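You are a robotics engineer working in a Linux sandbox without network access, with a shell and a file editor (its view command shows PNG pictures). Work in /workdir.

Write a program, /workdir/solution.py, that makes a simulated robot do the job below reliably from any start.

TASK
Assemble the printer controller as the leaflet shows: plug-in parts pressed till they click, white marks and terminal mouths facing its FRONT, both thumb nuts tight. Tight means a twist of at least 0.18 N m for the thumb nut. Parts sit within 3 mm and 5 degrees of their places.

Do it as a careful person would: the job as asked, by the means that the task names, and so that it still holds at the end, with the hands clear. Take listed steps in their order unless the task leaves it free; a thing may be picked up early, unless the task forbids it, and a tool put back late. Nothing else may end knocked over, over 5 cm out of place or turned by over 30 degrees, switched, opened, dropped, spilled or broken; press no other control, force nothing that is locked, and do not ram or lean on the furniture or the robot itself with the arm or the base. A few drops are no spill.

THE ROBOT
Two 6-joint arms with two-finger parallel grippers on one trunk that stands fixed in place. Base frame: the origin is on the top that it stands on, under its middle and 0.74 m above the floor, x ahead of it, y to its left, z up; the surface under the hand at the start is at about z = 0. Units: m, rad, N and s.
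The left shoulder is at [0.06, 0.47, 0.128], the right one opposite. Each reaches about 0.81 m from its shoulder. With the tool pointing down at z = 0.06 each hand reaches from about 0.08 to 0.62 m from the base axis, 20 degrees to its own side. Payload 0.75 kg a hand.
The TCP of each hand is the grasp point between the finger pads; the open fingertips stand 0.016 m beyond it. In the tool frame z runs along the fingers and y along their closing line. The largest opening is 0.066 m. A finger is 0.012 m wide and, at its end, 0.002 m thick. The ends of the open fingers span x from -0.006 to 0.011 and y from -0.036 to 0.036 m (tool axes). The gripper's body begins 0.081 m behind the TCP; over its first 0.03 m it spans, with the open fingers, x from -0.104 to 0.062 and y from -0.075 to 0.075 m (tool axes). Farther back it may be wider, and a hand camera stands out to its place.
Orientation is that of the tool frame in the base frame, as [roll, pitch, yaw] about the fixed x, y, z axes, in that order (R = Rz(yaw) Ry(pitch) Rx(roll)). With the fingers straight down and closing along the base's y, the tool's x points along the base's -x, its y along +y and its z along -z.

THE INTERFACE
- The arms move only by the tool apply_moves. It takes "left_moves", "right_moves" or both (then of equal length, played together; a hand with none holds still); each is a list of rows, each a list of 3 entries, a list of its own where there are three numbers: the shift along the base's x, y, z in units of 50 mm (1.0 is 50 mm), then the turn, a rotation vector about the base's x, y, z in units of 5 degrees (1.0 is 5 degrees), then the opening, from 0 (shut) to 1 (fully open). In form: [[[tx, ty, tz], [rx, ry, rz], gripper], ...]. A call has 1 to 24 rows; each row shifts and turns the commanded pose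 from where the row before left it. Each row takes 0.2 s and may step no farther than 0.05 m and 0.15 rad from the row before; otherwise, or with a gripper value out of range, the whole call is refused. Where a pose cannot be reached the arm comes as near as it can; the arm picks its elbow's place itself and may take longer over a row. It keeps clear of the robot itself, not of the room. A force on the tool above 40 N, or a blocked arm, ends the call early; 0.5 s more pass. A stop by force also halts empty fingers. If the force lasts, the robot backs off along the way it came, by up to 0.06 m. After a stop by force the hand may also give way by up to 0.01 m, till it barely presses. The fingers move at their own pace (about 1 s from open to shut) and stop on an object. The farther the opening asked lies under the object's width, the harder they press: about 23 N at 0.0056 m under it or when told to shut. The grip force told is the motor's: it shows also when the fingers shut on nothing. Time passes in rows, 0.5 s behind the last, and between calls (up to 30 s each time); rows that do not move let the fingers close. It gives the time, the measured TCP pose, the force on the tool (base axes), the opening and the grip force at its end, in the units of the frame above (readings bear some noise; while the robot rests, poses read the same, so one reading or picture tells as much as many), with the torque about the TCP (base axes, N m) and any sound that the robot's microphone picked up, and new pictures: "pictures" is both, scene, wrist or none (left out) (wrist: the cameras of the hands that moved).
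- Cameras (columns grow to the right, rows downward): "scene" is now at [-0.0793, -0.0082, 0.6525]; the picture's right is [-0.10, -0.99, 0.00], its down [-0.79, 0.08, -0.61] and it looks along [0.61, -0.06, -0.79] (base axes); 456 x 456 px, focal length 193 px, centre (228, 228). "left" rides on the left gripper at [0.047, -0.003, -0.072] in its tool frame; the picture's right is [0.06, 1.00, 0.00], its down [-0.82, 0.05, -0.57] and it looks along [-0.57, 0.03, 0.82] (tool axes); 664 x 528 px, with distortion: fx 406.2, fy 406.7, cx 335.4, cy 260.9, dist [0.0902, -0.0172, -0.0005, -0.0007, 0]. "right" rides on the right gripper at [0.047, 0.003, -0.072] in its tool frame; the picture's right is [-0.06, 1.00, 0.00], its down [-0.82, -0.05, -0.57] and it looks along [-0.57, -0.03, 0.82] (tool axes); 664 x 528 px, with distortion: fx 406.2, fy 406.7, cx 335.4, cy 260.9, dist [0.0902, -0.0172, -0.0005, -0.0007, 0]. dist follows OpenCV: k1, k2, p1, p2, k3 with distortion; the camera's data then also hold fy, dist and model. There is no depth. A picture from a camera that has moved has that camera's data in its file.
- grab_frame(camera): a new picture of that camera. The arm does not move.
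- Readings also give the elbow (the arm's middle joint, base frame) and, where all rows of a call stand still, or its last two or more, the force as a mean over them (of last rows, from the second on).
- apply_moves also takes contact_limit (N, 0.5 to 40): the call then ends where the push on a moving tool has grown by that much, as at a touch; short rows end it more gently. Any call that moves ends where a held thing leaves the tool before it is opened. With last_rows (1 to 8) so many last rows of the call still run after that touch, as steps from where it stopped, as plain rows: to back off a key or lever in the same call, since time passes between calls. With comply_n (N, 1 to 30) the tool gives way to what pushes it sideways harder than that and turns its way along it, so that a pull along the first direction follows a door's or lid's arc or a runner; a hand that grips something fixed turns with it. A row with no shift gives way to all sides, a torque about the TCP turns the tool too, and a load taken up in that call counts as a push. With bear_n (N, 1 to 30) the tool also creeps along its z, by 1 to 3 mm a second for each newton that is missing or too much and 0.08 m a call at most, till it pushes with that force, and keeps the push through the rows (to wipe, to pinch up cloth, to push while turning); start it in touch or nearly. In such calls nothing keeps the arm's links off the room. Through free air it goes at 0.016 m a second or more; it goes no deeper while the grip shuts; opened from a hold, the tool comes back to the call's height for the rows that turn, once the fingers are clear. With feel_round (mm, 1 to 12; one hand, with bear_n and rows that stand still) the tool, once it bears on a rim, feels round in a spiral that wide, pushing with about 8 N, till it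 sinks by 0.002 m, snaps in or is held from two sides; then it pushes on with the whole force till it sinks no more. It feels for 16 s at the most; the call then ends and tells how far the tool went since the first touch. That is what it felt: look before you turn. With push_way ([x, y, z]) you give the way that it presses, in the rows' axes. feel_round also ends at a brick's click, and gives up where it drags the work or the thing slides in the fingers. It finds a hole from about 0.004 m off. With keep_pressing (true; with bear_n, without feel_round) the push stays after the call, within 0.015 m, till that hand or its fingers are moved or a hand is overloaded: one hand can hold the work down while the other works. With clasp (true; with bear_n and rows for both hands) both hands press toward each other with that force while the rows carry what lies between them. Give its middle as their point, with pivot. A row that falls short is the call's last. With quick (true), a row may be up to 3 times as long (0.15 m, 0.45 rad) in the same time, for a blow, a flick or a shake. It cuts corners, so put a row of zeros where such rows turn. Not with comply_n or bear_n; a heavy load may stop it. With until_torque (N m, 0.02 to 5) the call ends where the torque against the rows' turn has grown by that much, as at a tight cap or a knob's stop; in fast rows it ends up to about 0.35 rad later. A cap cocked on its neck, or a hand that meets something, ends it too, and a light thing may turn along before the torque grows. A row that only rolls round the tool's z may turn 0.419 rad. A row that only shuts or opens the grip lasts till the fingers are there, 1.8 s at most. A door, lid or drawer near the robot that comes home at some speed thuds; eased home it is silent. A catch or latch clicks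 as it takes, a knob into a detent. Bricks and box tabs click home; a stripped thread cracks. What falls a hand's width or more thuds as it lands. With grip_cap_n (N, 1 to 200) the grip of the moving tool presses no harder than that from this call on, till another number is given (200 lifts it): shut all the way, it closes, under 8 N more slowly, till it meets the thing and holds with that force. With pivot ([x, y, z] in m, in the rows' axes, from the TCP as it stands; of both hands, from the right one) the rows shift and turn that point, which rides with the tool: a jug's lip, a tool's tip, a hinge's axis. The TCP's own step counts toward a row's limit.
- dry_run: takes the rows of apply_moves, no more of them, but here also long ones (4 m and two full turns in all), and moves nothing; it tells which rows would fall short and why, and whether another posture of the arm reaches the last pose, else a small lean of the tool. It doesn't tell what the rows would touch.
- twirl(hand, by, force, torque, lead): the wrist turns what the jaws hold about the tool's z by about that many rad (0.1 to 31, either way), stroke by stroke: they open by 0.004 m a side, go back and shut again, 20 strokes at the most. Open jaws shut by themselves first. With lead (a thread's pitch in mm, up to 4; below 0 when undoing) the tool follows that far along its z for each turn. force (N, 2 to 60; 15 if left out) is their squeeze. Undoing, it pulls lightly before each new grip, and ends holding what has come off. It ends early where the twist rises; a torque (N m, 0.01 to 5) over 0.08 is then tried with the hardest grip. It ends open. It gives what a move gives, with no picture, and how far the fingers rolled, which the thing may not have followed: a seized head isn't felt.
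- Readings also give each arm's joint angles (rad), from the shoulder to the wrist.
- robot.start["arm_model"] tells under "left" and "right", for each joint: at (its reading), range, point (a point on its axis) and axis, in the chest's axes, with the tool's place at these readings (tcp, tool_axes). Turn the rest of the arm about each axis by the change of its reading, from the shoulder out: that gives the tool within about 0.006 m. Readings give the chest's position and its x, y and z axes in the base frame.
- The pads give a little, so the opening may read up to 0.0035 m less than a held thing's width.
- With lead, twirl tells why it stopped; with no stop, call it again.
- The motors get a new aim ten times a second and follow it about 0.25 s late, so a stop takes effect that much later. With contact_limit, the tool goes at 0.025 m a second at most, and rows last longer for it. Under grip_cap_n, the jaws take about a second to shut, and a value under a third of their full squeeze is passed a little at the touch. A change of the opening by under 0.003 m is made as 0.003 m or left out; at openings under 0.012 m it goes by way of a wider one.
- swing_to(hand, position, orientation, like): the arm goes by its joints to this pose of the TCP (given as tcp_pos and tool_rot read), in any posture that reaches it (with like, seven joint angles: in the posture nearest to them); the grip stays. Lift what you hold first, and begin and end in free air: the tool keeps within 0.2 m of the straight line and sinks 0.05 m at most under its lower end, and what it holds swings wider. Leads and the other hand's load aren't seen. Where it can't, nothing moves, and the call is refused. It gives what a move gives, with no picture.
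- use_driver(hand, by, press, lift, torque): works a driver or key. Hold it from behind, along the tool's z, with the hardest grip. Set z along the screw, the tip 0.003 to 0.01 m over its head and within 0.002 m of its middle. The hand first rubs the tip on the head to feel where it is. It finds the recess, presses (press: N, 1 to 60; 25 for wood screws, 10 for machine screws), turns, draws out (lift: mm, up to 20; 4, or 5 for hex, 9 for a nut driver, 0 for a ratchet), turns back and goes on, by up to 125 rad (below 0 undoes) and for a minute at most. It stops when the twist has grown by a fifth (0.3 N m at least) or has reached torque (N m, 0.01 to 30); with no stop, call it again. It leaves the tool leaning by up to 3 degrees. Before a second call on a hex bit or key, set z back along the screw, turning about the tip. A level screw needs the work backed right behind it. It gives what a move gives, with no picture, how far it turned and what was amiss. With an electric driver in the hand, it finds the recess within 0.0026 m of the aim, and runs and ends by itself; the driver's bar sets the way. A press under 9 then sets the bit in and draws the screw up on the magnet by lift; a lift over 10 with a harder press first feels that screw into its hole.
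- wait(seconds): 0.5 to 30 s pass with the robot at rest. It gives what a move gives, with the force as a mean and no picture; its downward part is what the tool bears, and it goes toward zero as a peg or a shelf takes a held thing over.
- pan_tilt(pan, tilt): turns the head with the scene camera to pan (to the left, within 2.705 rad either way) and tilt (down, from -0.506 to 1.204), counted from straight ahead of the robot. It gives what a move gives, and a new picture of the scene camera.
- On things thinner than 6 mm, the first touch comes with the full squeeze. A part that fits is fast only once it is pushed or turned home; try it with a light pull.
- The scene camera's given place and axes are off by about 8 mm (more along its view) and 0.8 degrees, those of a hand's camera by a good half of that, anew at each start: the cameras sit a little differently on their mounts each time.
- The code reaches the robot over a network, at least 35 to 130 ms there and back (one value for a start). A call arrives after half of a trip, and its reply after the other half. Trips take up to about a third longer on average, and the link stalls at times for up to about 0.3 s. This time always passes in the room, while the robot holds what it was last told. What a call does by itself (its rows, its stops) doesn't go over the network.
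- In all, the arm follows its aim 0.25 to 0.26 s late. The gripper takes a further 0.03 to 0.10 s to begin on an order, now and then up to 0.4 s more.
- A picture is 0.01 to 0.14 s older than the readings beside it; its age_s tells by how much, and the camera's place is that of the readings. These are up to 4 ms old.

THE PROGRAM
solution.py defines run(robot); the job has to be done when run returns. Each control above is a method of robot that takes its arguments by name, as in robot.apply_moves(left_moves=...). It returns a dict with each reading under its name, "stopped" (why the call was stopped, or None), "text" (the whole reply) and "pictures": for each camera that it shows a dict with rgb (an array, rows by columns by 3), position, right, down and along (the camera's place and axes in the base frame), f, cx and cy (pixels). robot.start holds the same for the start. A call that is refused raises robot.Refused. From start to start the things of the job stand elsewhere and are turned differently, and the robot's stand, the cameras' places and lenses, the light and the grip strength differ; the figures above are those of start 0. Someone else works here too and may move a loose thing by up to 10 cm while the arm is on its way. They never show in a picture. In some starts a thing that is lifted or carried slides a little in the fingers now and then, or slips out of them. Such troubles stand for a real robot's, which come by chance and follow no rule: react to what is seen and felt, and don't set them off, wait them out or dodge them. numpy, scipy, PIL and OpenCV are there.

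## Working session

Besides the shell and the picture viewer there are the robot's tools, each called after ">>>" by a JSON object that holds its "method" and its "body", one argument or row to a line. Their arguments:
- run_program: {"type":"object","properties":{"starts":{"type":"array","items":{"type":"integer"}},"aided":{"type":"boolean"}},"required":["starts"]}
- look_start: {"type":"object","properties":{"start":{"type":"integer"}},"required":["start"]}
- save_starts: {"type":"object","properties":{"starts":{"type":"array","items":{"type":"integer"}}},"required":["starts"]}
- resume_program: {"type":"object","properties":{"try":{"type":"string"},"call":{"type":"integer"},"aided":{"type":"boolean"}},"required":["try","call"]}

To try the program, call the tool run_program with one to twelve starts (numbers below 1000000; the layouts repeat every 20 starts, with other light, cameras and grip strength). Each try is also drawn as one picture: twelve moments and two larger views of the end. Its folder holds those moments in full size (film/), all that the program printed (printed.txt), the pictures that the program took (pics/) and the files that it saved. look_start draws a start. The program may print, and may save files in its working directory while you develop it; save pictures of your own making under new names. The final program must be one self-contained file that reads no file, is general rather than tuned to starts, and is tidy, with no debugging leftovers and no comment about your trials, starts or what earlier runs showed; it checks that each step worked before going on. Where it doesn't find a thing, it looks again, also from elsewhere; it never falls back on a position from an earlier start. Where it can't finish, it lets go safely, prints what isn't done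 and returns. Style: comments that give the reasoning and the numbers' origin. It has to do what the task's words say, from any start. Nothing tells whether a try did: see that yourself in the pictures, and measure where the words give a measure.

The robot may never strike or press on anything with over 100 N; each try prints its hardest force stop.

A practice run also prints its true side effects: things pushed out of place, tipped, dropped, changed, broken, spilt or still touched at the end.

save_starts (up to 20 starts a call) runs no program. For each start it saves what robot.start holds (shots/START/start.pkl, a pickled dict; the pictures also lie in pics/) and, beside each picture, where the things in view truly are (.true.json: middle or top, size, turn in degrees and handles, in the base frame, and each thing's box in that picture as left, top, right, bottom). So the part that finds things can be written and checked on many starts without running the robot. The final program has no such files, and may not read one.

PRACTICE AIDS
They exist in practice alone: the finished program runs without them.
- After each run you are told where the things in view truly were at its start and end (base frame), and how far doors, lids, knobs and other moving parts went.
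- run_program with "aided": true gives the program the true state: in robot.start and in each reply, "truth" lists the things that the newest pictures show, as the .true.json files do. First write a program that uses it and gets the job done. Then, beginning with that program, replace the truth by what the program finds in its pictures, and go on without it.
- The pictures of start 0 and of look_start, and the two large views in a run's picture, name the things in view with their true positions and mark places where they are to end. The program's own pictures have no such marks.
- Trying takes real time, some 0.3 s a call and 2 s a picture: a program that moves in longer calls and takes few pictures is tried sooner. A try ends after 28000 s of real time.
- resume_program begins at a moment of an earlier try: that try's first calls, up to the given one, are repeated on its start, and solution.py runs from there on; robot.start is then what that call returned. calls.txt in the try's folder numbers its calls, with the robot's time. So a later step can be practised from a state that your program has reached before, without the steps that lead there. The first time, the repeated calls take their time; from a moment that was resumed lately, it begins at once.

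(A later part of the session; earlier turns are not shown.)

```bash
cd /workdir; cat src/j_grasps.py src/k_bench.py
```

```text
# ----------------------------------------------------------------- grasps
TIP = np.array([3.5, 0, 16]) * MM       # the middle of the fingers' ends, in the tool frame
# A nut is turned about the tool's z, but the pads hold it best about their middle.
NUT_AXIS = 1.3 * MM * X


class Grasps:
    """The ways to hold a kind of part: tool poses in its frame, with width and cost.

    The fingers close along one of its axes and come from any side. A grasp
    counts if the pads get a fair patch of flat face, and nothing that stands
    out farther is within 1.5 mm of their outline.
    """

    def __init__(self, kind):
        tools, widths, areas = [], [], []
        offsets = grid([-2.5, 0, 2.5], [0], [-1, 1.5, 4, 7]) * MM
        if kind is NUT:
            offsets[:, 0] = offsets[:, 0] * .2 + TIP[0] - NUT_AXIS[0]
        approaches = DOWN @ about(Y, np.arange(48) * 7.5 * DEG)
        if not kind.round:
            approaches = np.vstack([other @ approaches @ half for other in rot([0 * X, X * np.pi / 2, Z * np.pi / 2])
                                    for half in about(Z, [0, np.pi])])
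        for grip in kind.grips:
            cloud = skin(kind.pieces, 1)
            cloud = cloud[norm(cloud - grip) < .035] - grip
            for R in approaches:
                x, y, z = np.moveaxis(np.float32(cloud @ R)[None] - np.float32(offsets - TIP)[:, None], -1, 0) / MM
                out = np.maximum(z - 16, np.maximum(-1.6 - .366 * (16 - z) - x, x - 8.5 - .172 * (16 - z)))
                lo, hi = np.where(out < 1.5, y, 99).min(1), np.where(out < 1.5, y, -99).max(1)
                area = np.minimum(*(np.sum((out < -.7) & (abs(y - end[:, None]) < .5), 1) for end in (lo, hi)))
                for k in np.flatnonzero((area >= 10) & (hi - lo < 50)):
                    tools.append(pose(R, grip + R @ (offsets[k] - TIP + (lo[k] + hi[k]) / 2 * MM * Y)))
                    widths.append((hi[k] - lo[k]) * MM)
                    areas.append(area[k])
        self.tools, self.widths, self.areas = np.array(tools), np.array(widths), np.array(areas)
        self.costs = 8 / np.sqrt(np.minimum(self.areas, 130)) - .7


@functools.cache
def grasps_of(kind):
    return Grasps(kind)


def hand_cost(room, tools, widths):
    """The cost of the hand's lean and of its nearness to things, with the fingers this far apart."""
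    lean = angle(tools[:, :3, 2], -Z)
    cost = np.where(lean < 56 * DEG, (lean / (45 * DEG)) ** 2, np.inf)
    for batch in np.array_split(np.flatnonzero(np.isfinite(cost)), len(tools) // 500 + 1):
        T = np.float32(tools[batch])
        palm = app(T, np.float32(PALM_SKIN))
        free = room.clear(palm, 8, 6) & room.clear(palm - .04 * T[:, None, :3, 2], 8, 6)
        cost[batch] += np.where(free, .4 * ~room.clear(palm, 16, 12), np.inf)
        batch, T = batch[free], T[free]
        half = np.float32(widths[batch, None] / 2) * T[:, :3, 1]
        points = np.hstack([app(T, np.float32(FINGER_SKIN * [1, side, 1])) + side * half[:, None] for side in (-1, 1)])
        cost[batch] += np.where(room.clear(points, 1, .3), .3 * ~room.clear(points, 2, 1.8) + .3 * ~room.clear(points, 4, .3), np.inf)
    return cost


def reach_cost(arm, tools):
    """The cost of nearness to the joints' limits, at these poses and some way above them."""
    q = arm.joints_for(np.stack([tools, shifted(tools, .03 * Z)]))
    return np.where(arm.usable(q, -.1).all(0), .5 * ~within_limits(q, 0).all(0) + .3 * ~within_limits(q, .2).all(0), np.inf)


GAPS = (3.5 * MM, 2 * MM)       # between each finger and the part, before it is gripped
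RELEASE_GAP = 1.8 * MM
# A push down on leaning fingers bends the soft wrist, and so jams the part.
PRESSING_LEAN = 17 * DEG


def option_costs(arms, room, kind, poses, gaps, which=slice(None)):
    """For each arm and grasp: the least cost of the hand at one of these poses of the part, that pose and the gap."""
    grasps = grasps_of(kind)
    tools = poses[:, None] @ grasps.tools[which]
    widths = np.broadcast_to(grasps.widths[which], tools.shape[:2])
    cost = np.full((len(gaps), len(poses), len(arms), tools.shape[1]), np.inf)
    steep = np.nonzero(tools[..., 2, 2] < -.55)
    if len(steep[0]):
        reach = np.array([reach_cost(arm, tools[steep]) for arm in arms]).T
        near = np.isfinite(reach).any(1)
        i, j = steep[0][near], steep[1][near]
        for k, gap in enumerate(gaps):
            cost[k, i, :, j] = reach[near] + (hand_cost(room, tools[i, j], widths[i, j] + 2 * gap) + .7 * k)[:, None]
    return cost


class Move:
    """One arm takes the part, seen as lying at start, by a grasp and brings it to end.

    held is the part's pose in the tool frame: at first as planned, then as seen.
    """
    # Between the pads a part can only slide, or turn about the closing line.
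    SLIDES = grid(np.arange(-5, 5.1, .5), [0], np.arange(-6, 6.1, .5)) * MM
    TURNS = np.array([0, -6, 6, -12, 12, -18, 18, -26, 26]) * DEG

    def __init__(self, cost, arm, kind, g, start, gap, end, final):
        grasps = grasps_of(kind)
        self.cost, self.arm, self.kind, self.start, self.gap, self.end, self.final = cost, arm, kind, start, gap, end, final
        self.grasp, self.width, self.held = grasps.tools[g], grasps.widths[g], inv(grasps.tools[g])
        self.docked = False     # whether it is in its seat or on its stud, and so must not be carried off
        self.felt = self.marks = None

    @property
    def fits_fingers(self):
        """The pads give, so the opening reads about 1 mm under the part's width."""
        return abs(self.arm.width + MM - self.width) < 2.5 * MM

    @property
    def foot(self):
        """Where the middle of the part's lower end is to go."""
        ends = app(self.end, [[0, 0, 0], [0, 0, 2 * self.kind.middle[2]]])
        return ends[ends[:, 2].argmin()]

    @property
    def offset(self):
        """How far it now is from there."""
        return app(self.arm.tool @ self.held @ inv(self.end), self.foot) - self.foot

    def in_tool_frame(self, shot):
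        view = copy.copy(shot)
        view.T = self.arm.mount
        return view, view.creases()

    def memorise(self, shot):
        """Note the part's edges as they show when the fingers have just shut on it."""
        view, creases = self.in_tool_frame(shot)
        self.felt, M = self.held, inv(view.T) @ self.held
        px = np.argwhere(view.cover(self.kind.pieces, M, 2) & (abs(creases) > .85))[:, ::-1]
        px = px[::len(px) // 300 + 1]
        depth, face = self.kind.solid.cast(M, view.rays(px))
        depth = np.where(face < 0, app(M, self.kind.middle)[2], depth)
        self.marks = app(inv(M), view.rays(px) * depth[:, None]), view.at(creases, px)

    def compare(self, shot):
        """Update held if the part has moved in the fingers since then; whether it is recognised.

        The model's edges alone fit false poses too well in so close a view. They count
        for less than the noted ones, and any movement has to pay for itself.
        """
        (view, creases), solid = self.in_tool_frame(shot), self.kind.solid

        def support(M, points, edges, by=0):
            px = view.project(app(M, points) + (self.SLIDES @ view.T[:3, :3])[:, None]) + by
            return np.maximum((view.at(creases, px) * np.conj(edges)).real, 0) / (len(edges) + 10)

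        turned, scores = [nudge(self.felt, np.r_[0, 0, 0, turn * Y], TIP - .004 * Z) for turn in self.TURNS], []
        for M in inv(view.T) @ np.array(turned):
            i, normal, _ = solid.edges(view, M)
            i, normal = i[::len(i) // 200 + 1], normal[::len(i) // 200 + 1]
            drawn = np.max([support(M, solid.points[i], (normal @ [1, 1j]) ** 2, by * normal) for by in (-1, 0, 1)], 0)
            scores.append(.3 * drawn.sum(1) + .7 * support(M, *self.marks).sum(1))
        worth = np.array(scores) - .012 * norm(self.SLIDES) / MM - .004 * abs(self.TURNS)[:, None] / DEG
        turn, slide = np.unravel_index(worth.argmax(), worth.shape)
        if turn or norm(self.SLIDES[slide]) > 1.2 * MM:
            self.felt = shifted(turned[turn], self.SLIDES[slide])
        sag = .04 if solid.radius > .05 else .01
        fit = Fit(solid, [view], self.felt, (5, 3, 2), (.0007, .0005, .0007, .01, sag, .01), TIP)
        change = gap_between(fit.T, self.held, TIP)
        trace("held", T=fit.T, T0=self.held, agreed=fit.agreed, count=fit.count, width=self.arm.width, near=scores[turn][slide], slide=self.SLIDES[slide], turn=self.TURNS[turn])  #dev
        if scores[turn][slide] < .2 and fit.agreed < .55:
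            return False
        if norm(change[:3]) > .4 * MM or norm(change[3:]) > 1.5 * DEG:
            self.held = fit.T
        return True


def plan_move(arms, room, part, seat, spots, doubt):
    """The first move of the cheapest way from where the part lies to its seat, or None.

    Where no one grasp suits both ends, or only an awkward one, the part is first
    set down at one of the spots: turned, stood up or within the other arm's reach.
    doubt is added at random to the grasps' costs, so that a second try differs from the first.
    """
    kind, grasps = part.kind, grasps_of(part.kind)
    starts, seats = part.T @ kind.turns, seat @ kind.turns
    taking = option_costs(arms, room, kind, starts, GAPS)
    seating = 1.5 * option_costs(arms, room, kind, seats, [RELEASE_GAP])[0]
    lean = angle((seat @ grasps.tools)[:, :3, 2], -Z)
    if kind is NUT:
        seating[..., lean > DEG] = np.inf
    elif kind in PLUGS:     # a leaning hand has to let go and take it again to press it
        seating += 1.5 * (lean > PRESSING_LEAN)
    take = taking.min((0, 1)) + grasps.costs + doubt * np.random.default_rng(int(doubt * 100)).random(len(grasps.costs))
    give = seating.min(0) + .5 * grasps.costs

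    def move(cost, a, g, end, final):
        gap, start = np.unravel_index(taking[:, :, a, g].argmin(), taking.shape[:2])
        return Move(cost, arms[a], kind, g, starts[start], GAPS[gap], end, final)

    a, g = np.unravel_index((take + give).argmin(), take.shape)
    best = move(take[a, g] + give[a, g], a, g, seats[seating[:, a, g].argmin()], True)
    setting_down, bare = 2., Room([])
    if best.cost < setting_down + take.min() + give.min() or kind.solid.radius > .05 or not len(spots):
        return best if np.isfinite(best.cost) else None
    places = np.array([flat(*spot, yaw) for spot in spots for yaw in np.arange(12) * 30 * DEG])

    def via(T, before, gap):
        """Costs by place, arm and grasp, for the few grasps that suit both the bare floor and the other end."""
        some = np.flatnonzero(np.isfinite(before).any(0) & ((T @ grasps.tools)[:, 2, 2] < -.55))
        rough = before[:, some] + hand_cost(bare, T @ grasps.tools[some], grasps.widths[some])
        some = some[np.unique(np.argsort(rough)[:, :20])]
        return some, before[:, some] + option_costs(arms, room, kind, places @ T, [gap], some)[0]

    for rest, tipping in kind.rests:
        if tipping < 14 * DEG and not kind.round:
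            continue
        # Where even a second move would not do, each step toward upright counts as progress.
        tilt = angle((rest @ kind.alike)[:, :3, 2], Z).min()
        onward = np.min([via(rest @ same, give + .5 * grasps.costs, GAPS[0])[1].min((1, 2), initial=12 + 2 * tilt)
                         for same in kind.alike], 0)
        for release, awry in kind.releases(rest, tipping):
            some, cost = via(release, take, GAPS[0])
            if len(some):
                cost += onward[:, None, None] + setting_down + awry + (tipping < 14 * DEG)     # it may roll
                k, a, g = np.unravel_index(cost.argmin(), cost.shape)
                if cost[k, a, g] < best.cost:
                    best = move(cost[k, a, g], a, some[g], places[k] @ release, False)
    return best if np.isfinite(best.cost) else None


# ------------------------------------------------------------------ bench

class Bench:
    """What is known of the table: the arms' errors, the large things and the small parts."""
    PARKED = {side: ik(side, pose(DOWN, (.3, SHOULDER[side][1], .25))) for side in SHOULDER}
    USUAL = (-.06, -.46), (.58, .2)     # the small parts' half of the kit board and the table round it

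    def __init__(self, robot):
        self.robot = robot
        self.arms = {side: Arm(robot, side) for side in SHOULDER}
        self.left, self.right = self.arms.values()
        self.places, self.leaflet = {}, None
        self.parts, self.hints = [], []     # hints are spots of a part's colour that no part fitted
        self.mounted = []                   # pairs of a kind and its pose on the chassis
        self.absent = None                  # the large thing that is in a hand
        self.glances = 0                    # seeds the choice of viewpoints, so that each look differs

    def things(self, without=()):
        things = [(ROBOT, np.eye(4)), (LEAFLET, self.leaflet)]
        things += [(LANDMARKS[name].pieces, T) for name, T in self.places.items() if name not in (*without, self.absent)]
        things += [(kind.pieces, self.places["chassis"] @ T) for kind, T in self.mounted]
        return things + [(part.kind.pieces, part.T) for part in self.parts if part not in without]

    def room(self, without=()):
        return Room(self.things(without))

    def park(self, arm):
        if abs(arm.q - self.PARKED[arm.side]).max() > .1:
            arm.travel(self.room(), self.PARKED[arm.side])

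    def make_way_for(self, arm):
        self.park(self.left if arm is self.right else self.right)

    def look_over(self):
        """With the arms out of the way, find the large things from the head."""
        unknown = Room([(ROBOT, np.eye(4)), ([block(350, 0, 500, 900, 0, 80, DARK)], np.eye(4))])
        for arm in self.arms.values():
            arm.travel(unknown, self.PARKED[arm.side])
        for pan, tilt in ((0, 1.05), (0, .9), (.2, 1.15), (-.2, 1.15)):
            self.robot.pan_tilt(pan=pan, tilt=tilt)
            self.robot.wait(seconds=.5)
            found = overview(self.robot.grab_frame(camera="scene")["pictures"]["scene"])
            if found:
                view, self.places = found
                self.leaflet = find_leaflet(view, self.places["kit"]).T
                return
        raise Trouble("the kit is not in sight")

    def varied_shots(self, arm, targets, count):
        """Pictures of these places from postures as unlike each other as can be."""
        room = self.room()
        q, _ = arm.viewpoints(room, np.repeat(targets, 400, 0), .25, 32)
        q = q[abs(q[:, 5]) < 2]
        weighed, chosen = q * [4, 3, 2, 1.5, 2, 1], [arm.effort(q).argmin()]
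        while len(chosen) < count:
            chosen.append(norm(weighed[:, None] - weighed[chosen]).min(1).argmax())
        shots = arm.look_from(room, q[chosen], 32)
        if len(shots) < count - 2:
            raise Trouble("the kit cannot be looked at")
        return shots

    def bare_points(self):
        """Points of the kit board on which none of the large things stands."""
        points = app(self.places["kit"], grid(np.arange(-.35, .351, .01), np.arange(-.13, .131, .01), [0]))
        return points[self.room().height(points, 16) < KIT_TOP + MM]

    def calibrate(self):
        """Let each hand camera look at the large things, and so find their places and the arms' errors."""
        arms, rough, bare = list(self.arms.values()), dict(self.places), self.bare_points()
        kit = rough["kit"]
        middle, shots, sightings = self.places["chassis"][:3, 3], [], []
        for arm, side in ((self.left, -1), (self.right, 1)):
            targets = np.vstack([app(self.places["kit"], [(side * x, y, 0) for x in (.2, .28) for y in (-.06, .04)]), middle])
            own = self.varied_shots(arm, targets, 8)
            if arm is self.left:
                self.park(arm)
            seen = [(shot, app(inv(shot.T), bare)) for shot in own]
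            arm.white = arm.white * bare_colour(np.vstack([s.colours(s.project(P[s.shows(P)])) for s, P in seen]))
            sightings += sight_fingers([shot.refresh() for shot in own])
            shots += own
        known, votes = list(sightings), dict.fromkeys(self.places, 0)
        adjust(arms, self.places, rough, sightings)
        for shot in shots:
            unsure = len({id(s.q) for s in sightings if s.arm is shot.arm}) < 4
            sightings += sight_landmarks(shot.refresh(), self.places, votes, unsure)
            for name in [name for name in votes if votes[name] < 0]:
                votes[name], rough[name] = -votes[name], rough[name] @ HALF_TURN
                for s in sightings:
                    s.M = s.M @ HALF_TURN if s.name == name else s.M
            adjust(arms, self.places, rough, sightings)
        # Now that the arms are known, every match starts close to the truth.
        sightings = known + [s for shot in shots for s in sight_landmarks(shot.refresh(), self.places, votes, False)]
        misses = norm(adjust(arms, self.places, rough, sightings))
        self.leaflet = self.places["kit"] @ (HALF_TURN if rough["kit"][:3, 0] @ kit[:3, 0] < 0 else np.eye(4)) @ inv(kit) @ self.leaflet
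        trace("calibrated", arms={a.side: (a.given_mount, a.errors, a.white) for a in arms}, places=dict(self.places), leaflet=self.leaflet, misses=misses, votes=votes, names=[(s.arm.side, s.name) for s in sightings])  #dev
        return [shot.refresh() for shot in shots]

    def evidence(self, shots):
        """What these pictures show beyond the known things. The studs come last: they stand out of the plates."""
        things = [(KIT[1:] if pieces is KIT else pieces, T) for pieces, T in self.things()]
        return [Evidence(shot, things + [(CHASSIS[-2:], self.places["chassis"])]) for shot in shots]

    def take_stock(self, shots, points):
        """Put the small parts that these pictures show at these points in the place of those known there."""
        tree = cKDTree(points[:, :2])
        self.parts = [part for part in self.parts if tree.query(part.middle[:2])[0] > 3 * MM]
        self.hints = [hint for hint in self.hints if tree.query(hint[1][:2])[0] > 3 * MM]
        found, hints = find_parts(self.evidence(shots), self.room(self.parts), points)
        self.parts += [part for part in found if all(norm(part.middle - old.middle) > .009 for old in self.parts)]
        self.hints += hints
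        trace("stock", parts=[(p.kind.name, p.T, p.worth, p.agreed, p.lead) for p in found], shots=len(shots))  #dev

    def survey(self, lower, upper, distance=.23, shots=()):
        """Look at every point of this stretch of table from two sides, and find the parts there."""
        arm = self.left if lower[1] + upper[1] > .08 else self.right
        self.make_way_for(arm)
        self.glances += 1
        room, rng, shots = self.room(), np.random.default_rng(self.glances), list(shots)
        points = grid(*(np.arange(a, b, .02) for a, b in zip(lower, upper)), [0])
        points = points[room.height(points) < HIGHEST_FLOOR]
        points[:, 2] = room.height(points) + .008
        arm.set_opening(arm.OPEN)
        q, cameras = arm.viewpoints(room, rng.choice(points, 1500), distance, 32, self.glances)
        cameras = np.vstack([np.reshape([shot.T for shot in shots], (-1, 4, 4)), cameras])
        P, eyes = app(inv(cameras), points), cameras[:, :3, 3]
        sees = (shots or [arm.look()])[0].shows(P) & (norm(P) < distance + .07) & room.in_sight(eyes, points)
        ways, first, count = unit(eyes[:, None] - points), np.zeros_like(points), np.zeros(len(points))
        chosen = []
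        for k in range(len(shots) + min(25, len(q))):
            news = sees & (count < 2) & (np.sum(ways * first, -1) < np.cos(15 * DEG))
            if k >= len(shots):
                k = news.sum(1).argmax()
                if news[k].sum() < 3:
                    break
                chosen.append(q[k - len(shots)])
            first[news[k]] = ways[k, news[k]]
            count += news[k]
        shots += arm.look_from(room, chosen, 32)
        self.take_stock(shots, grid(*(np.arange(a, b, .003) for a, b in zip(lower, upper)), [0]))

    def look_round(self, point):
        """Survey as far as someone may have moved a part, or as it may have bounced."""
        self.survey(point[:2] - .12, point[:2] + .12, .19)

    def close_shots(self, point, count=3, distance=.14, unlike=(), unlisted=()):
        """Pictures of this point from near by, from sides well apart from each other and from earlier shots."""
        self.glances += 1
        room, options = Room(unlisted, self.room()), []
        top = np.append(point[:2], max(point[2], room.height(point)))
        for arm in self.arms.values():
            if not len(arm.load):
                q, cameras = arm.viewpoints(room, np.tile(point, (1500, 1)), distance, 16, self.glances)
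                free = room.in_sight(cameras[:, :3, 3], top[None])[:, 0]
                at_hand = abs(arm.q - self.PARKED[arm.side]).max() > .1
                options.append((min(free.sum(), 300) * (2.5 if at_hand else 1), arm, q[free], unit(cameras[free, :3, 3] - point)))
        _, arm, q, ways = max(options, key=lambda option: option[0])
        if len(q) < 10:
            if distance > .33:
                raise Trouble("a place cannot be looked at")
            return self.close_shots(point, count, distance + .03, unlike, unlisted)
        self.make_way_for(arm)
        arm.opening, shots = arm.OPEN, list(unlike)
        for _ in range(count):
            apart = np.min([np.full(len(q), 40 * DEG)] + [angle(ways, shot.T[:3, 3] - point) for shot in shots], 0)
            # From straight above, neither a part's height nor its lean would show.
            k = (apart - .15 * arm.effort(q) - abs(angle(ways, Z) - 30 * DEG)).argmax()
            arm.travel(room, q[k])
            shots.append(arm.look())
        return shots

    def inspect(self, point, kind):
        """The part of this kind at the point, or None; its neighbours are noted too."""
        points, shots = grid(*[np.arange(-.04, .04, .003)] * 2, [0]), []
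        for _ in range(2):
            shots = self.close_shots(point, unlike=shots)
            self.take_stock(shots, points[norm(points) < .04] + point * [1, 1, 0])
            near = [part for part in self.parts if part.kind is kind and norm(part.middle - point) < .03]
            part = min(near, key=lambda part: norm(part.middle - point), default=None)
            if part is None or part.lead > .1 and part.agreed > .55:
                break
        return part

    def searches(self, kind):
        """Look for a kind of part ever farther afield, pausing after each look."""
        x, y = self.places["chassis"][:2, 3]
        for stretch in (None, self.USUAL, ((x - .1, y - .13), (x + .1, y + .13), .17), ((-.06, .1), (.62, .5)),
                        ((.15, -.7), (.7, -.4)), ((-.06, -.46), (.3, .1), .18), ((.28, -.46), (.62, .1), .18)):
            if stretch:
                yield self.survey(*stretch)
            for colour, point in [hint for hint in self.hints if hint[0] in kind.colours][:6]:
                yield self.inspect(point, kind)

    def solid_of(self, name):
        if name != "chassis":
            return LANDMARKS[name]
        return Solid(CHASSIS + [piece for kind, T in self.mounted for piece in moved(kind.pieces, T)], 2)

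    def find_again(self, name):
        """Find a large thing within 0.13 m and 45 degrees of how it was last seen."""
        solid, point = self.solid_of(name), self.places[name][:3, 3]
        last = flat(*point, yaw_of(self.places[name]))
        steps = grid(*[np.arange(-.13, .131, .004)] * 2, np.arange(-45, 46, 3) * DEG)
        moves = pose(about(Z, steps[:, 2]), steps * [1, 1, 0])
        for distance in (.26, .32):
            shots = self.close_shots(point, 2, distance)
            # Most of their edges run along x, so they also fit fairly well when shifted that way.
            fits = [Fit(solid, shots, self.places[name] @ pose(p=x * X), (12, 8, 5, 3, 2), (.01, .05)) for x in (0, -.012, .012)]
            if max(fit.agreed for fit in fits) < .6:
                for shot in shots:
                    M = inv(shot.T) @ last
                    fits += [Fit(solid, shots, shot.T @ change @ M, (16, 12, 8, 5, 3, 2), (.02, .2))
                             for change in best_changes(shot, [(solid, last)], M @ moves @ inv(M), 4)]
            fit = max(fits, key=lambda fit: fit.merit * (fit.count > 150))
            trace("found", name=name, T=fit.T, T0=self.places[name], agreed=fit.agreed, count=fit.count)  #dev
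            if fit.agreed > .48 and fit.count > 150:
                self.places[name] = flat(*fit.T[:2, 3], KIT_TOP, yaw_of(fit.T)) if name == "chassis" else fit.T
                return fit.T
        raise Trouble(f"the {name} is not in sight")

    def spots(self):
        """Free, level places to set a part down at: one that both arms reach, and one for each alone."""
        room = self.room()
        points = grid(np.arange(.12, .5, .01), np.arange(-.35, .351, .01), [0])
        points[:, 2] = room.height(points)
        ring = grid(*[np.arange(-.02, .021, .01)] * 2, [0])
        level = (room.height(points[:, None] + ring).min(1) > points[:, 2] - MM) & (points[:, 2] < KIT_TOP + MM)
        points = points[level & (room.height(points, 32) < points[:, 2] + MM)]
        crowded = .05 * (room.height(points, 50) > points[:, 2] + .012)
        return [points[(norm(points[:, :2] - near) + crowded).argmin()] for near in ((.24, 0), (.3, -.2), (.3, .2))]
```

```bash
cd /workdir/dev; cat lib.py rec.py tv.py sm.py tro.py fin.py; ls ../runs
```

```text
import os; os.environ['OMP_NUM_THREADS']=os.environ['OPENBLAS_NUM_THREADS']='1'
import glob, pickle, time, sys
for _f in sorted(glob.glob('/workdir/src/*.py')): exec(compile(open(_f).read(),_f,'exec'))
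from rec import load, pic, trace, traces
np.set_printoptions(precision=2,suppress=True,linewidth=200)
def save(n,im): cv2.imwrite('/workdir/pics/'+n+'.png',np.ascontiguousarray(im[:,:,::-1]))
def tile(ims,n):
    h=max(i.shape[0] for i in ims); w=max(i.shape[1] for i in ims)
    ims=[np.pad(i,((0,h-i.shape[0]),(0,w-i.shape[1]),(0,0))) for i in ims]; ims+=[np.zeros_like(ims[0])]*(-len(ims)%n)
    return np.vstack([np.hstack(ims[k:k+n]) for k in range(0,len(ims),n)])
def readT(r,h): return pose(Rotation.from_euler('xyz',r[h+'_tool_rot']).as_matrix(),r[h+'_tcp_pos'])
def camT(p):
    u,_,v=np.linalg.svd(np.array([p['right'],p['down'],p['along']]).T); return pose(u@v,p['position'])
def draw(v,items=(),k=1,gamma=.75,im=None,at=None,half=60):
    "items: (solid,T world); at: crop round this world point"
    o=np.zeros(2); src=v.rgb
    if at is not None:
        o=np.clip(np.round(v.pixels(at)),0,v.size)-half; src=np.pad(src,((half,half),(half,half),(0,0)))[int(o[1])+half:int(o[1])+3*half,int(o[0])+half:int(o[0])+3*half]
    im=cv2.resize((255*(src/255.)**gamma).astype(np.uint8),None,fx=k,fy=k,interpolation=cv2.INTER_CUBIC)
    for S,T in items:
        M=inv(v.T)@T; i,n,m=S.edges(v,M)
        for u in (v.project(app(M,S.points[i]))-o+.5)*k-.5: cv2.circle(im,(int(round(u[0])),int(round(u[1]))),0,(255,255,0),-1)
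    return im
def fitcad(make,P,free,sets,reaches=(4,3,3,2,2),step=1.,leeway=(.002,.05),prior=1.):
    "sets: [views,T,args]; poses free, shape shared"
    P=dict(P); nf=len(free)
    for reach in reaches:
        H=np.eye(nf)/prior**2; g=np.zeros(nf); ag=[]; cache={}
        for st in sets:
            A=[];Bm=[];W=[];E=[]; vs,T,args=st[:3]; lw=st[3] if len(st)>3 else leeway
            f=Fit.__new__(Fit); f.T=T; f.pivot=None; pairs=[]
            for v,a in zip(vs,args or [()]*len(vs)):
                if a not in cache:
                    S=Solid(make(P,*a),step); d=[]
                    for k in free:
                        e=(Solid(make({**P,k:P[k]+.01},*a),1e3).ends-S.ends)/.01; d.append(e[S.edge,0]*(1-S.share[:,None])+e[S.edge,1]*S.share[:,None])
                    cache[a]=S,np.array(d).reshape(nf,-1,3)
                S,d=cache[a]
                if f.pivot is None: f.pivot=app(T,S.middle)
                M=inv(v.T)@T; i,n,m=S.edges(v,M)
                if len(i)<8: continue
                px=v.project(app(M,S.points[i])); off,sure=seek_edges(v,px,n,m,reach); e,J,_=f.misses(v,S.points[i],n,px+off[:,None]*n,sure)
                A.append(J); Bm.append(np.einsum('ni,kni->nk',J[:,:3]@T[:3,:3],d[:,i])); W.append(sure/(1+(e/max(.7,.4*reach))**2)**2/4); E.append(e)
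            if not A: continue
            A,Bm,W,E=map(np.concatenate,(A,Bm,W,E)); Ai=np.linalg.inv(A.T@(A*W[:,None])+np.diag(np.repeat(lw,6//len(lw))**-2.)); C=A.T@(Bm*W[:,None]); b=A.T@(W*E)
            H+=Bm.T@(Bm*W[:,None])-C.T@Ai@C; g+=Bm.T@(W*E)-C.T@Ai@b; ag.append((st,Ai,C,b,f.pivot,np.mean((abs(E)<1)&(W>.02))))
        dx=np.linalg.solve(H,g)
        for k,a in zip(free,dx): P[k]+=a
        for st,Ai,C,b,pv,_ in ag: st[1]=nudge(st[1],Ai@(b-C@dx),pv)
    sd=np.sqrt(np.diag(np.linalg.inv(H)))
    print(', '.join('%s=%.2f(%.2f)'%(k,P[k],s) for k,s in zip(free,sd))); print('agreed',np.round([a[-1] for a in ag],2)[:30])
    return P
def calibrated(s):
    L=load(f'009_start{s}'); c,places=pickle.load(open(f'/workdir/dev/cal{s}.pkl','rb')); arms={}
    for h,(m,e,w) in c.items(): a=arms[h]=Kinematics(h,m); a.set_errors(e); a.white=w
    return L,arms,places,lambda r,h: Shot(arms[h],pic(r,h),ik(h,readT(r,h)),r[h+'_grip_width'])
GOOD=(2,6,8,10,13,16,18,19)
def truth_parts(L,places):
    "true small parts, shifted into the calibrated frame"
    tr={}
    for r in L:
        for t in r.get('truth',[]):
            if max(t['size'])<.04: tr[(t['name'],*np.round(t['centre'],3))]=t
    b=[u for r in L for u in r.get('truth',[]) if u['name']=='main board'][0]; G=places['board']@inv(flat(*b['centre'][:2],.021,b['yaw']*DEG))
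    return [dict(t,c=app(G,np.array(t['centre'])),a=t['yaw']*DEG+yaw_of(G)) for t in tr.values()]
class Run:
    "a run with its calibration; R.shot(n) is the picture of call n"
    def __init__(s,run):
        s.L,s.tr=load(run),traces(run); c=[t for t in s.tr if t['kind'] in('ckpt','calibrated')][0]; s.places,s.leaflet=c['places'],c['leaflet']; s.arms={}
        for h,v in c['arms'].items(): a=s.arms[h]=Kinematics(h,v[0]); a.set_errors(v[1]); a.white=v[2]
        s.pics=[r['n'] for r in s.L if r['n'] and any(h in r['pictures'] for h in s.arms)]
    def shot(s,n):
        r=s.L[n]; h=[h for h in s.arms if h in r['pictures']][0]; return Shot(s.arms[h],pic(r,h),read_joints(r,h),r[h+'_grip_width'])
    def last(s,n,k=1): return [s.shot(m) for m in [m for m in s.pics if m<=n][-k:]]
    def of(s,kind): return [t for t in s.tr if t['kind']==kind]
KIND={k.name:k for k in KINDS+[MAIN_BOARD,FAN_BRIDGE]}
import pickle, time, numpy as np, cv2, glob, os
def strip(r):
    r=dict(r); r['pictures']={k:{a:b for a,b in p.items() if a!='rgb'} for k,p in (r.get('pictures') or {}).items()}; return r
class Rec:
    "records every call (without the pixels, which the run folder holds anyway)"
    def __init__(s,robot):
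        live.append(s); s._r=robot; s.start=robot.start; s.Refused=robot.Refused; s._f=open('rec.pkl','wb'); s.tag=''; s.n=0; s._put('start',{},robot.start)
    def _put(s,name,kw,r): pickle.dump((name,kw,strip(r) if isinstance(r,dict) else r,s.tag,time.time(),time.process_time()),s._f); s._f.flush()
    def __getattr__(s,name):
        def f(**kw):
            s.n+=1
            try: r=getattr(s._r,name)(**kw)
            except s.Refused as e: s._put(name,kw,str(e)); raise
            s._put(name,kw,r); return r
        return f
def load(d):
    d=d if os.path.isdir(d) else '/workdir/runs/'+d; out=[]
    with open(d+'/rec.pkl','rb') as f:
        while True:
            try: name,kw,r,tag,t,cpu=pickle.load(f)
            except Exception: break
            if not isinstance(r,dict): r={'refused':r,'pictures':{}}
            r.update(call=name,kw=kw,tag=tag,real=t,cpu=cpu,n=len(out),dir=d); out.append(r)
    for cam in ('scene','left','right'):
        for r,f in zip([r for r in out if cam in r['pictures']],sorted(glob.glob(d+'/pics/*_%s.png'%cam),key=lambda f:int(os.path.basename(f).split('_')[0]))): r['pictures'][cam]['file']=f
    return out
def pic(r,cam):
    p=dict(r['pictures'][cam]); p['rgb']=np.ascontiguousarray(cv2.imread(p['file'])[:,:,::-1]); return p
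_t=None; live=[]
def trace(kind,**kw):
    global _t
    if not live: return
    if _t is None: _t=open('trace.pkl','wb')
    pickle.dump(dict(kw,kind=kind,n=live[0].n),_t); _t.flush()
def traces(d):
    d=d if os.path.isdir(d) else '/workdir/runs/'+d; out=[]
    with open(d+'/trace.pkl','rb') as f:
        while True:
            try: out.append(pickle.load(f))
            except Exception: return out
"tv.py run [from_n [to_n]]: the trace in short"
from lib import *
import re
def g6(T,T0=np.eye(4),pivot=None):
    g=gap_between(T,T0,T0[:3,3] if pivot is None else pivot); return '[%.1f %.1f %.1f | %.0f %.0f %.0f]'%(*g[:3]/MM,*g[3:]/DEG)
def said(t):
    return ' '.join(l for l in t.splitlines() if not re.match(r'(clock|left_|right_|chest|head|truth|picture|camera|(left|right) joint)',l))[:330]
if __name__=='__main__':
  run=sys.argv[1]; lo=int(sys.argv[2]) if len(sys.argv)>2 else 0; hi=int(sys.argv[3]) if len(sys.argv)>3 else 1e9
  for t in traces(run):
    k,n=t['kind'],t['n']
    if not lo<=n<=hi or k in('send','settle','rejected','calibrated') or k=='state' and t['what'] in('at','x','lowered','eased','regripped') or k in('chassis','found') and t['agreed']>.5 and not os.environ.get('ALL'): continue
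    if k=='ckpt': print(n,'ckpt',t['done'],t.get('clock'))
    elif k=='stock': print(n,'stock',t['shots'],'; '.join('%s %.0f,%.0f,%.0f t%.0f w%.2f a%.2f l%.1f'%(p[0][:4],*p[1][:3,3]/MM,angle(p[1][:3,2],Z)/DEG,*p[2:]) for p in t['parts']))
    elif k=='move': print(n,'move',t['name'],t['side'],'final' if t['final'] else 'via','cost %.1f tilt %.0f lean %.0f/%.0f w %.1f gap %.1f'%(t['cost'],t['tilt']/DEG,angle((t['start']@t['grasp'])[:3,2],-Z)/DEG,angle((t['end']@t['grasp'])[:3,2],-Z)/DEG,t['width']/MM,t['gap']/MM),'tip',(app(t['grasp'],TIP)/MM).round().astype(int),'y',t['grasp'][:3,1].round().astype(int),'z',t['grasp'][:3,2].round(1))
    elif k in('before','held','chassis','found'): print(n,k,g6(t['T'],t['T0']),'a %.2f n %d'%(t['agreed'],t['count']),'w %.1f'%(t['width']/MM) if 'width' in t else '')
    elif k=='gripped': print(n,k,'%.1f of %.1f'%(t['width']/MM,t['due']/MM),(t['slip'][:3]/MM).round(1))
    elif k=='state': print(n,t['what'],g6(t['T']),said(t['text'])[:110])
    elif k=='result': print(n,k,g6(t['T']),'a %.2f'%t['agreed'])
    elif k=='trouble': print(n,k,t['text'].replace('the commanded pose is now the measured one','').replace('(the readings are from after the stop)','')[-150:])
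    else: print(n,k,*[(a,np.round(b,4)) if isinstance(b,(float,np.ndarray)) else b for a,b in t.items() if a not in('kind','n')])
"sm.py run...: per seat: sim seconds / moves / troubles"
from lib import *
for run in sys.argv[1:]:
  for d in sorted(glob.glob('/workdir/runs/'+run+'*')):
    L=load(d); tr=traces(d); clock=lambda n:[r['clock'] for r in L[max(0,n-3):n+1] if 'clock' in r][-1]; seats=[t for t in tr if t['kind']=='seat']; out=[]
    for a,b in zip(seats,seats[1:]+[dict(n=len(L)-1)]):
        ts=tr[[id(t) for t in tr].index(id(a)):]; ts=ts[:[i for i,t in enumerate(ts) if t is b or i==len(ts)-1][0]+1]
        out.append('%d@%d:%ds/%d%s%s'%(a['k'],a['n'],clock(b['n'])-clock(a['n']),sum(t['kind']=='move' for t in ts),'/T%d'%sum(t['kind']=='trouble' for t in ts) if any(t['kind']=='trouble' for t in ts) else '','!' if any('HOPELESS' in t.get('text','') for t in ts) else ''))
    print(d[14:],'sim %d real %d cpu %d |'%(clock(len(L)-1),L[-1]['real']-L[0]['real'],L[-1]['cpu']),' '.join(out))
"tro.py run-prefix: the troubles, by seat"
from lib import *
import collections
for run in sys.argv[1:]:
  for d in sorted(glob.glob('/workdir/runs/'+run+'*')):
    tr=traces(d); k=None; C=collections.defaultdict(list)
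    for t in tr:
        if t['kind']=='seat': k=t['k']
        if t['kind']=='trouble': C[k,t['text'].replace('the ','').strip()[-60:]].append(t['n'])
    print(d[14:]); [print('   ',k,x,n[:6],'+%d'%(len(n)-6) if len(n)>6 else '') for (k,x),n in C.items()]
"fin.py run-prefix: last truth of all things near the chassis, in its frame"
from lib import *
for run in sys.argv[1:]:
  for d in sorted(glob.glob('/workdir/runs/'+run+'*')):
    L=load(d); ch=None; seen={}
    for r in L:
        for u in r.get('truth',[]):
            if 'chassis' in u['name']: ch=u
        for u in r.get('truth',[]):
            if ch is None: continue
            C=flat(*ch['centre'][:2],.025,ch['yaw']*DEG); p=app(inv(C),np.array(u['centre']))/MM
            for k,s in enumerate(SEATS):
                if s.kind.name.split()[-1] in u['name'].replace('bridge pillar','pillar') and norm(p[:2]-s.on_board[:2,3]/MM)<6 and abs(u['foot_top_z'][0]/MM-25-s.on_board[2,3]/MM)<8:
                    seen[k]='%d:%+.0f/t%d'%(k,u['foot_top_z'][0]/MM-25-s.on_board[2,3]/MM,u['tilt'])+('' if s.kind.round else '/y%d'%((u['yaw']-ch['yaw']+90)%180-90))
    print(d[14:],' '.join(seen[k] for k in sorted(seen)))
002_start13
003_start1
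004_start1
005_start1
005_start16
005_start5
006_start1
007_start1
008_start1
009_start0
009_start10
009_start13
009_start16
009_start17
009_start18
009_start19
009_start2
009_start4
009_start5
009_start6
009_start8
010_start13
010_start4
011_start4
012_start4
013_start4
013_start5
014_start4
014_start5
015_start5
016_start4
016_start5
017_start4
017_start5
018_start2
018_start4
018_start6
019_start2
019_start4
019_start6
020_start2
021_start6
022_start6
023_start6
024_start6
025_start1
025_start10
025_start13
025_start2
025_start4
025_start8
```

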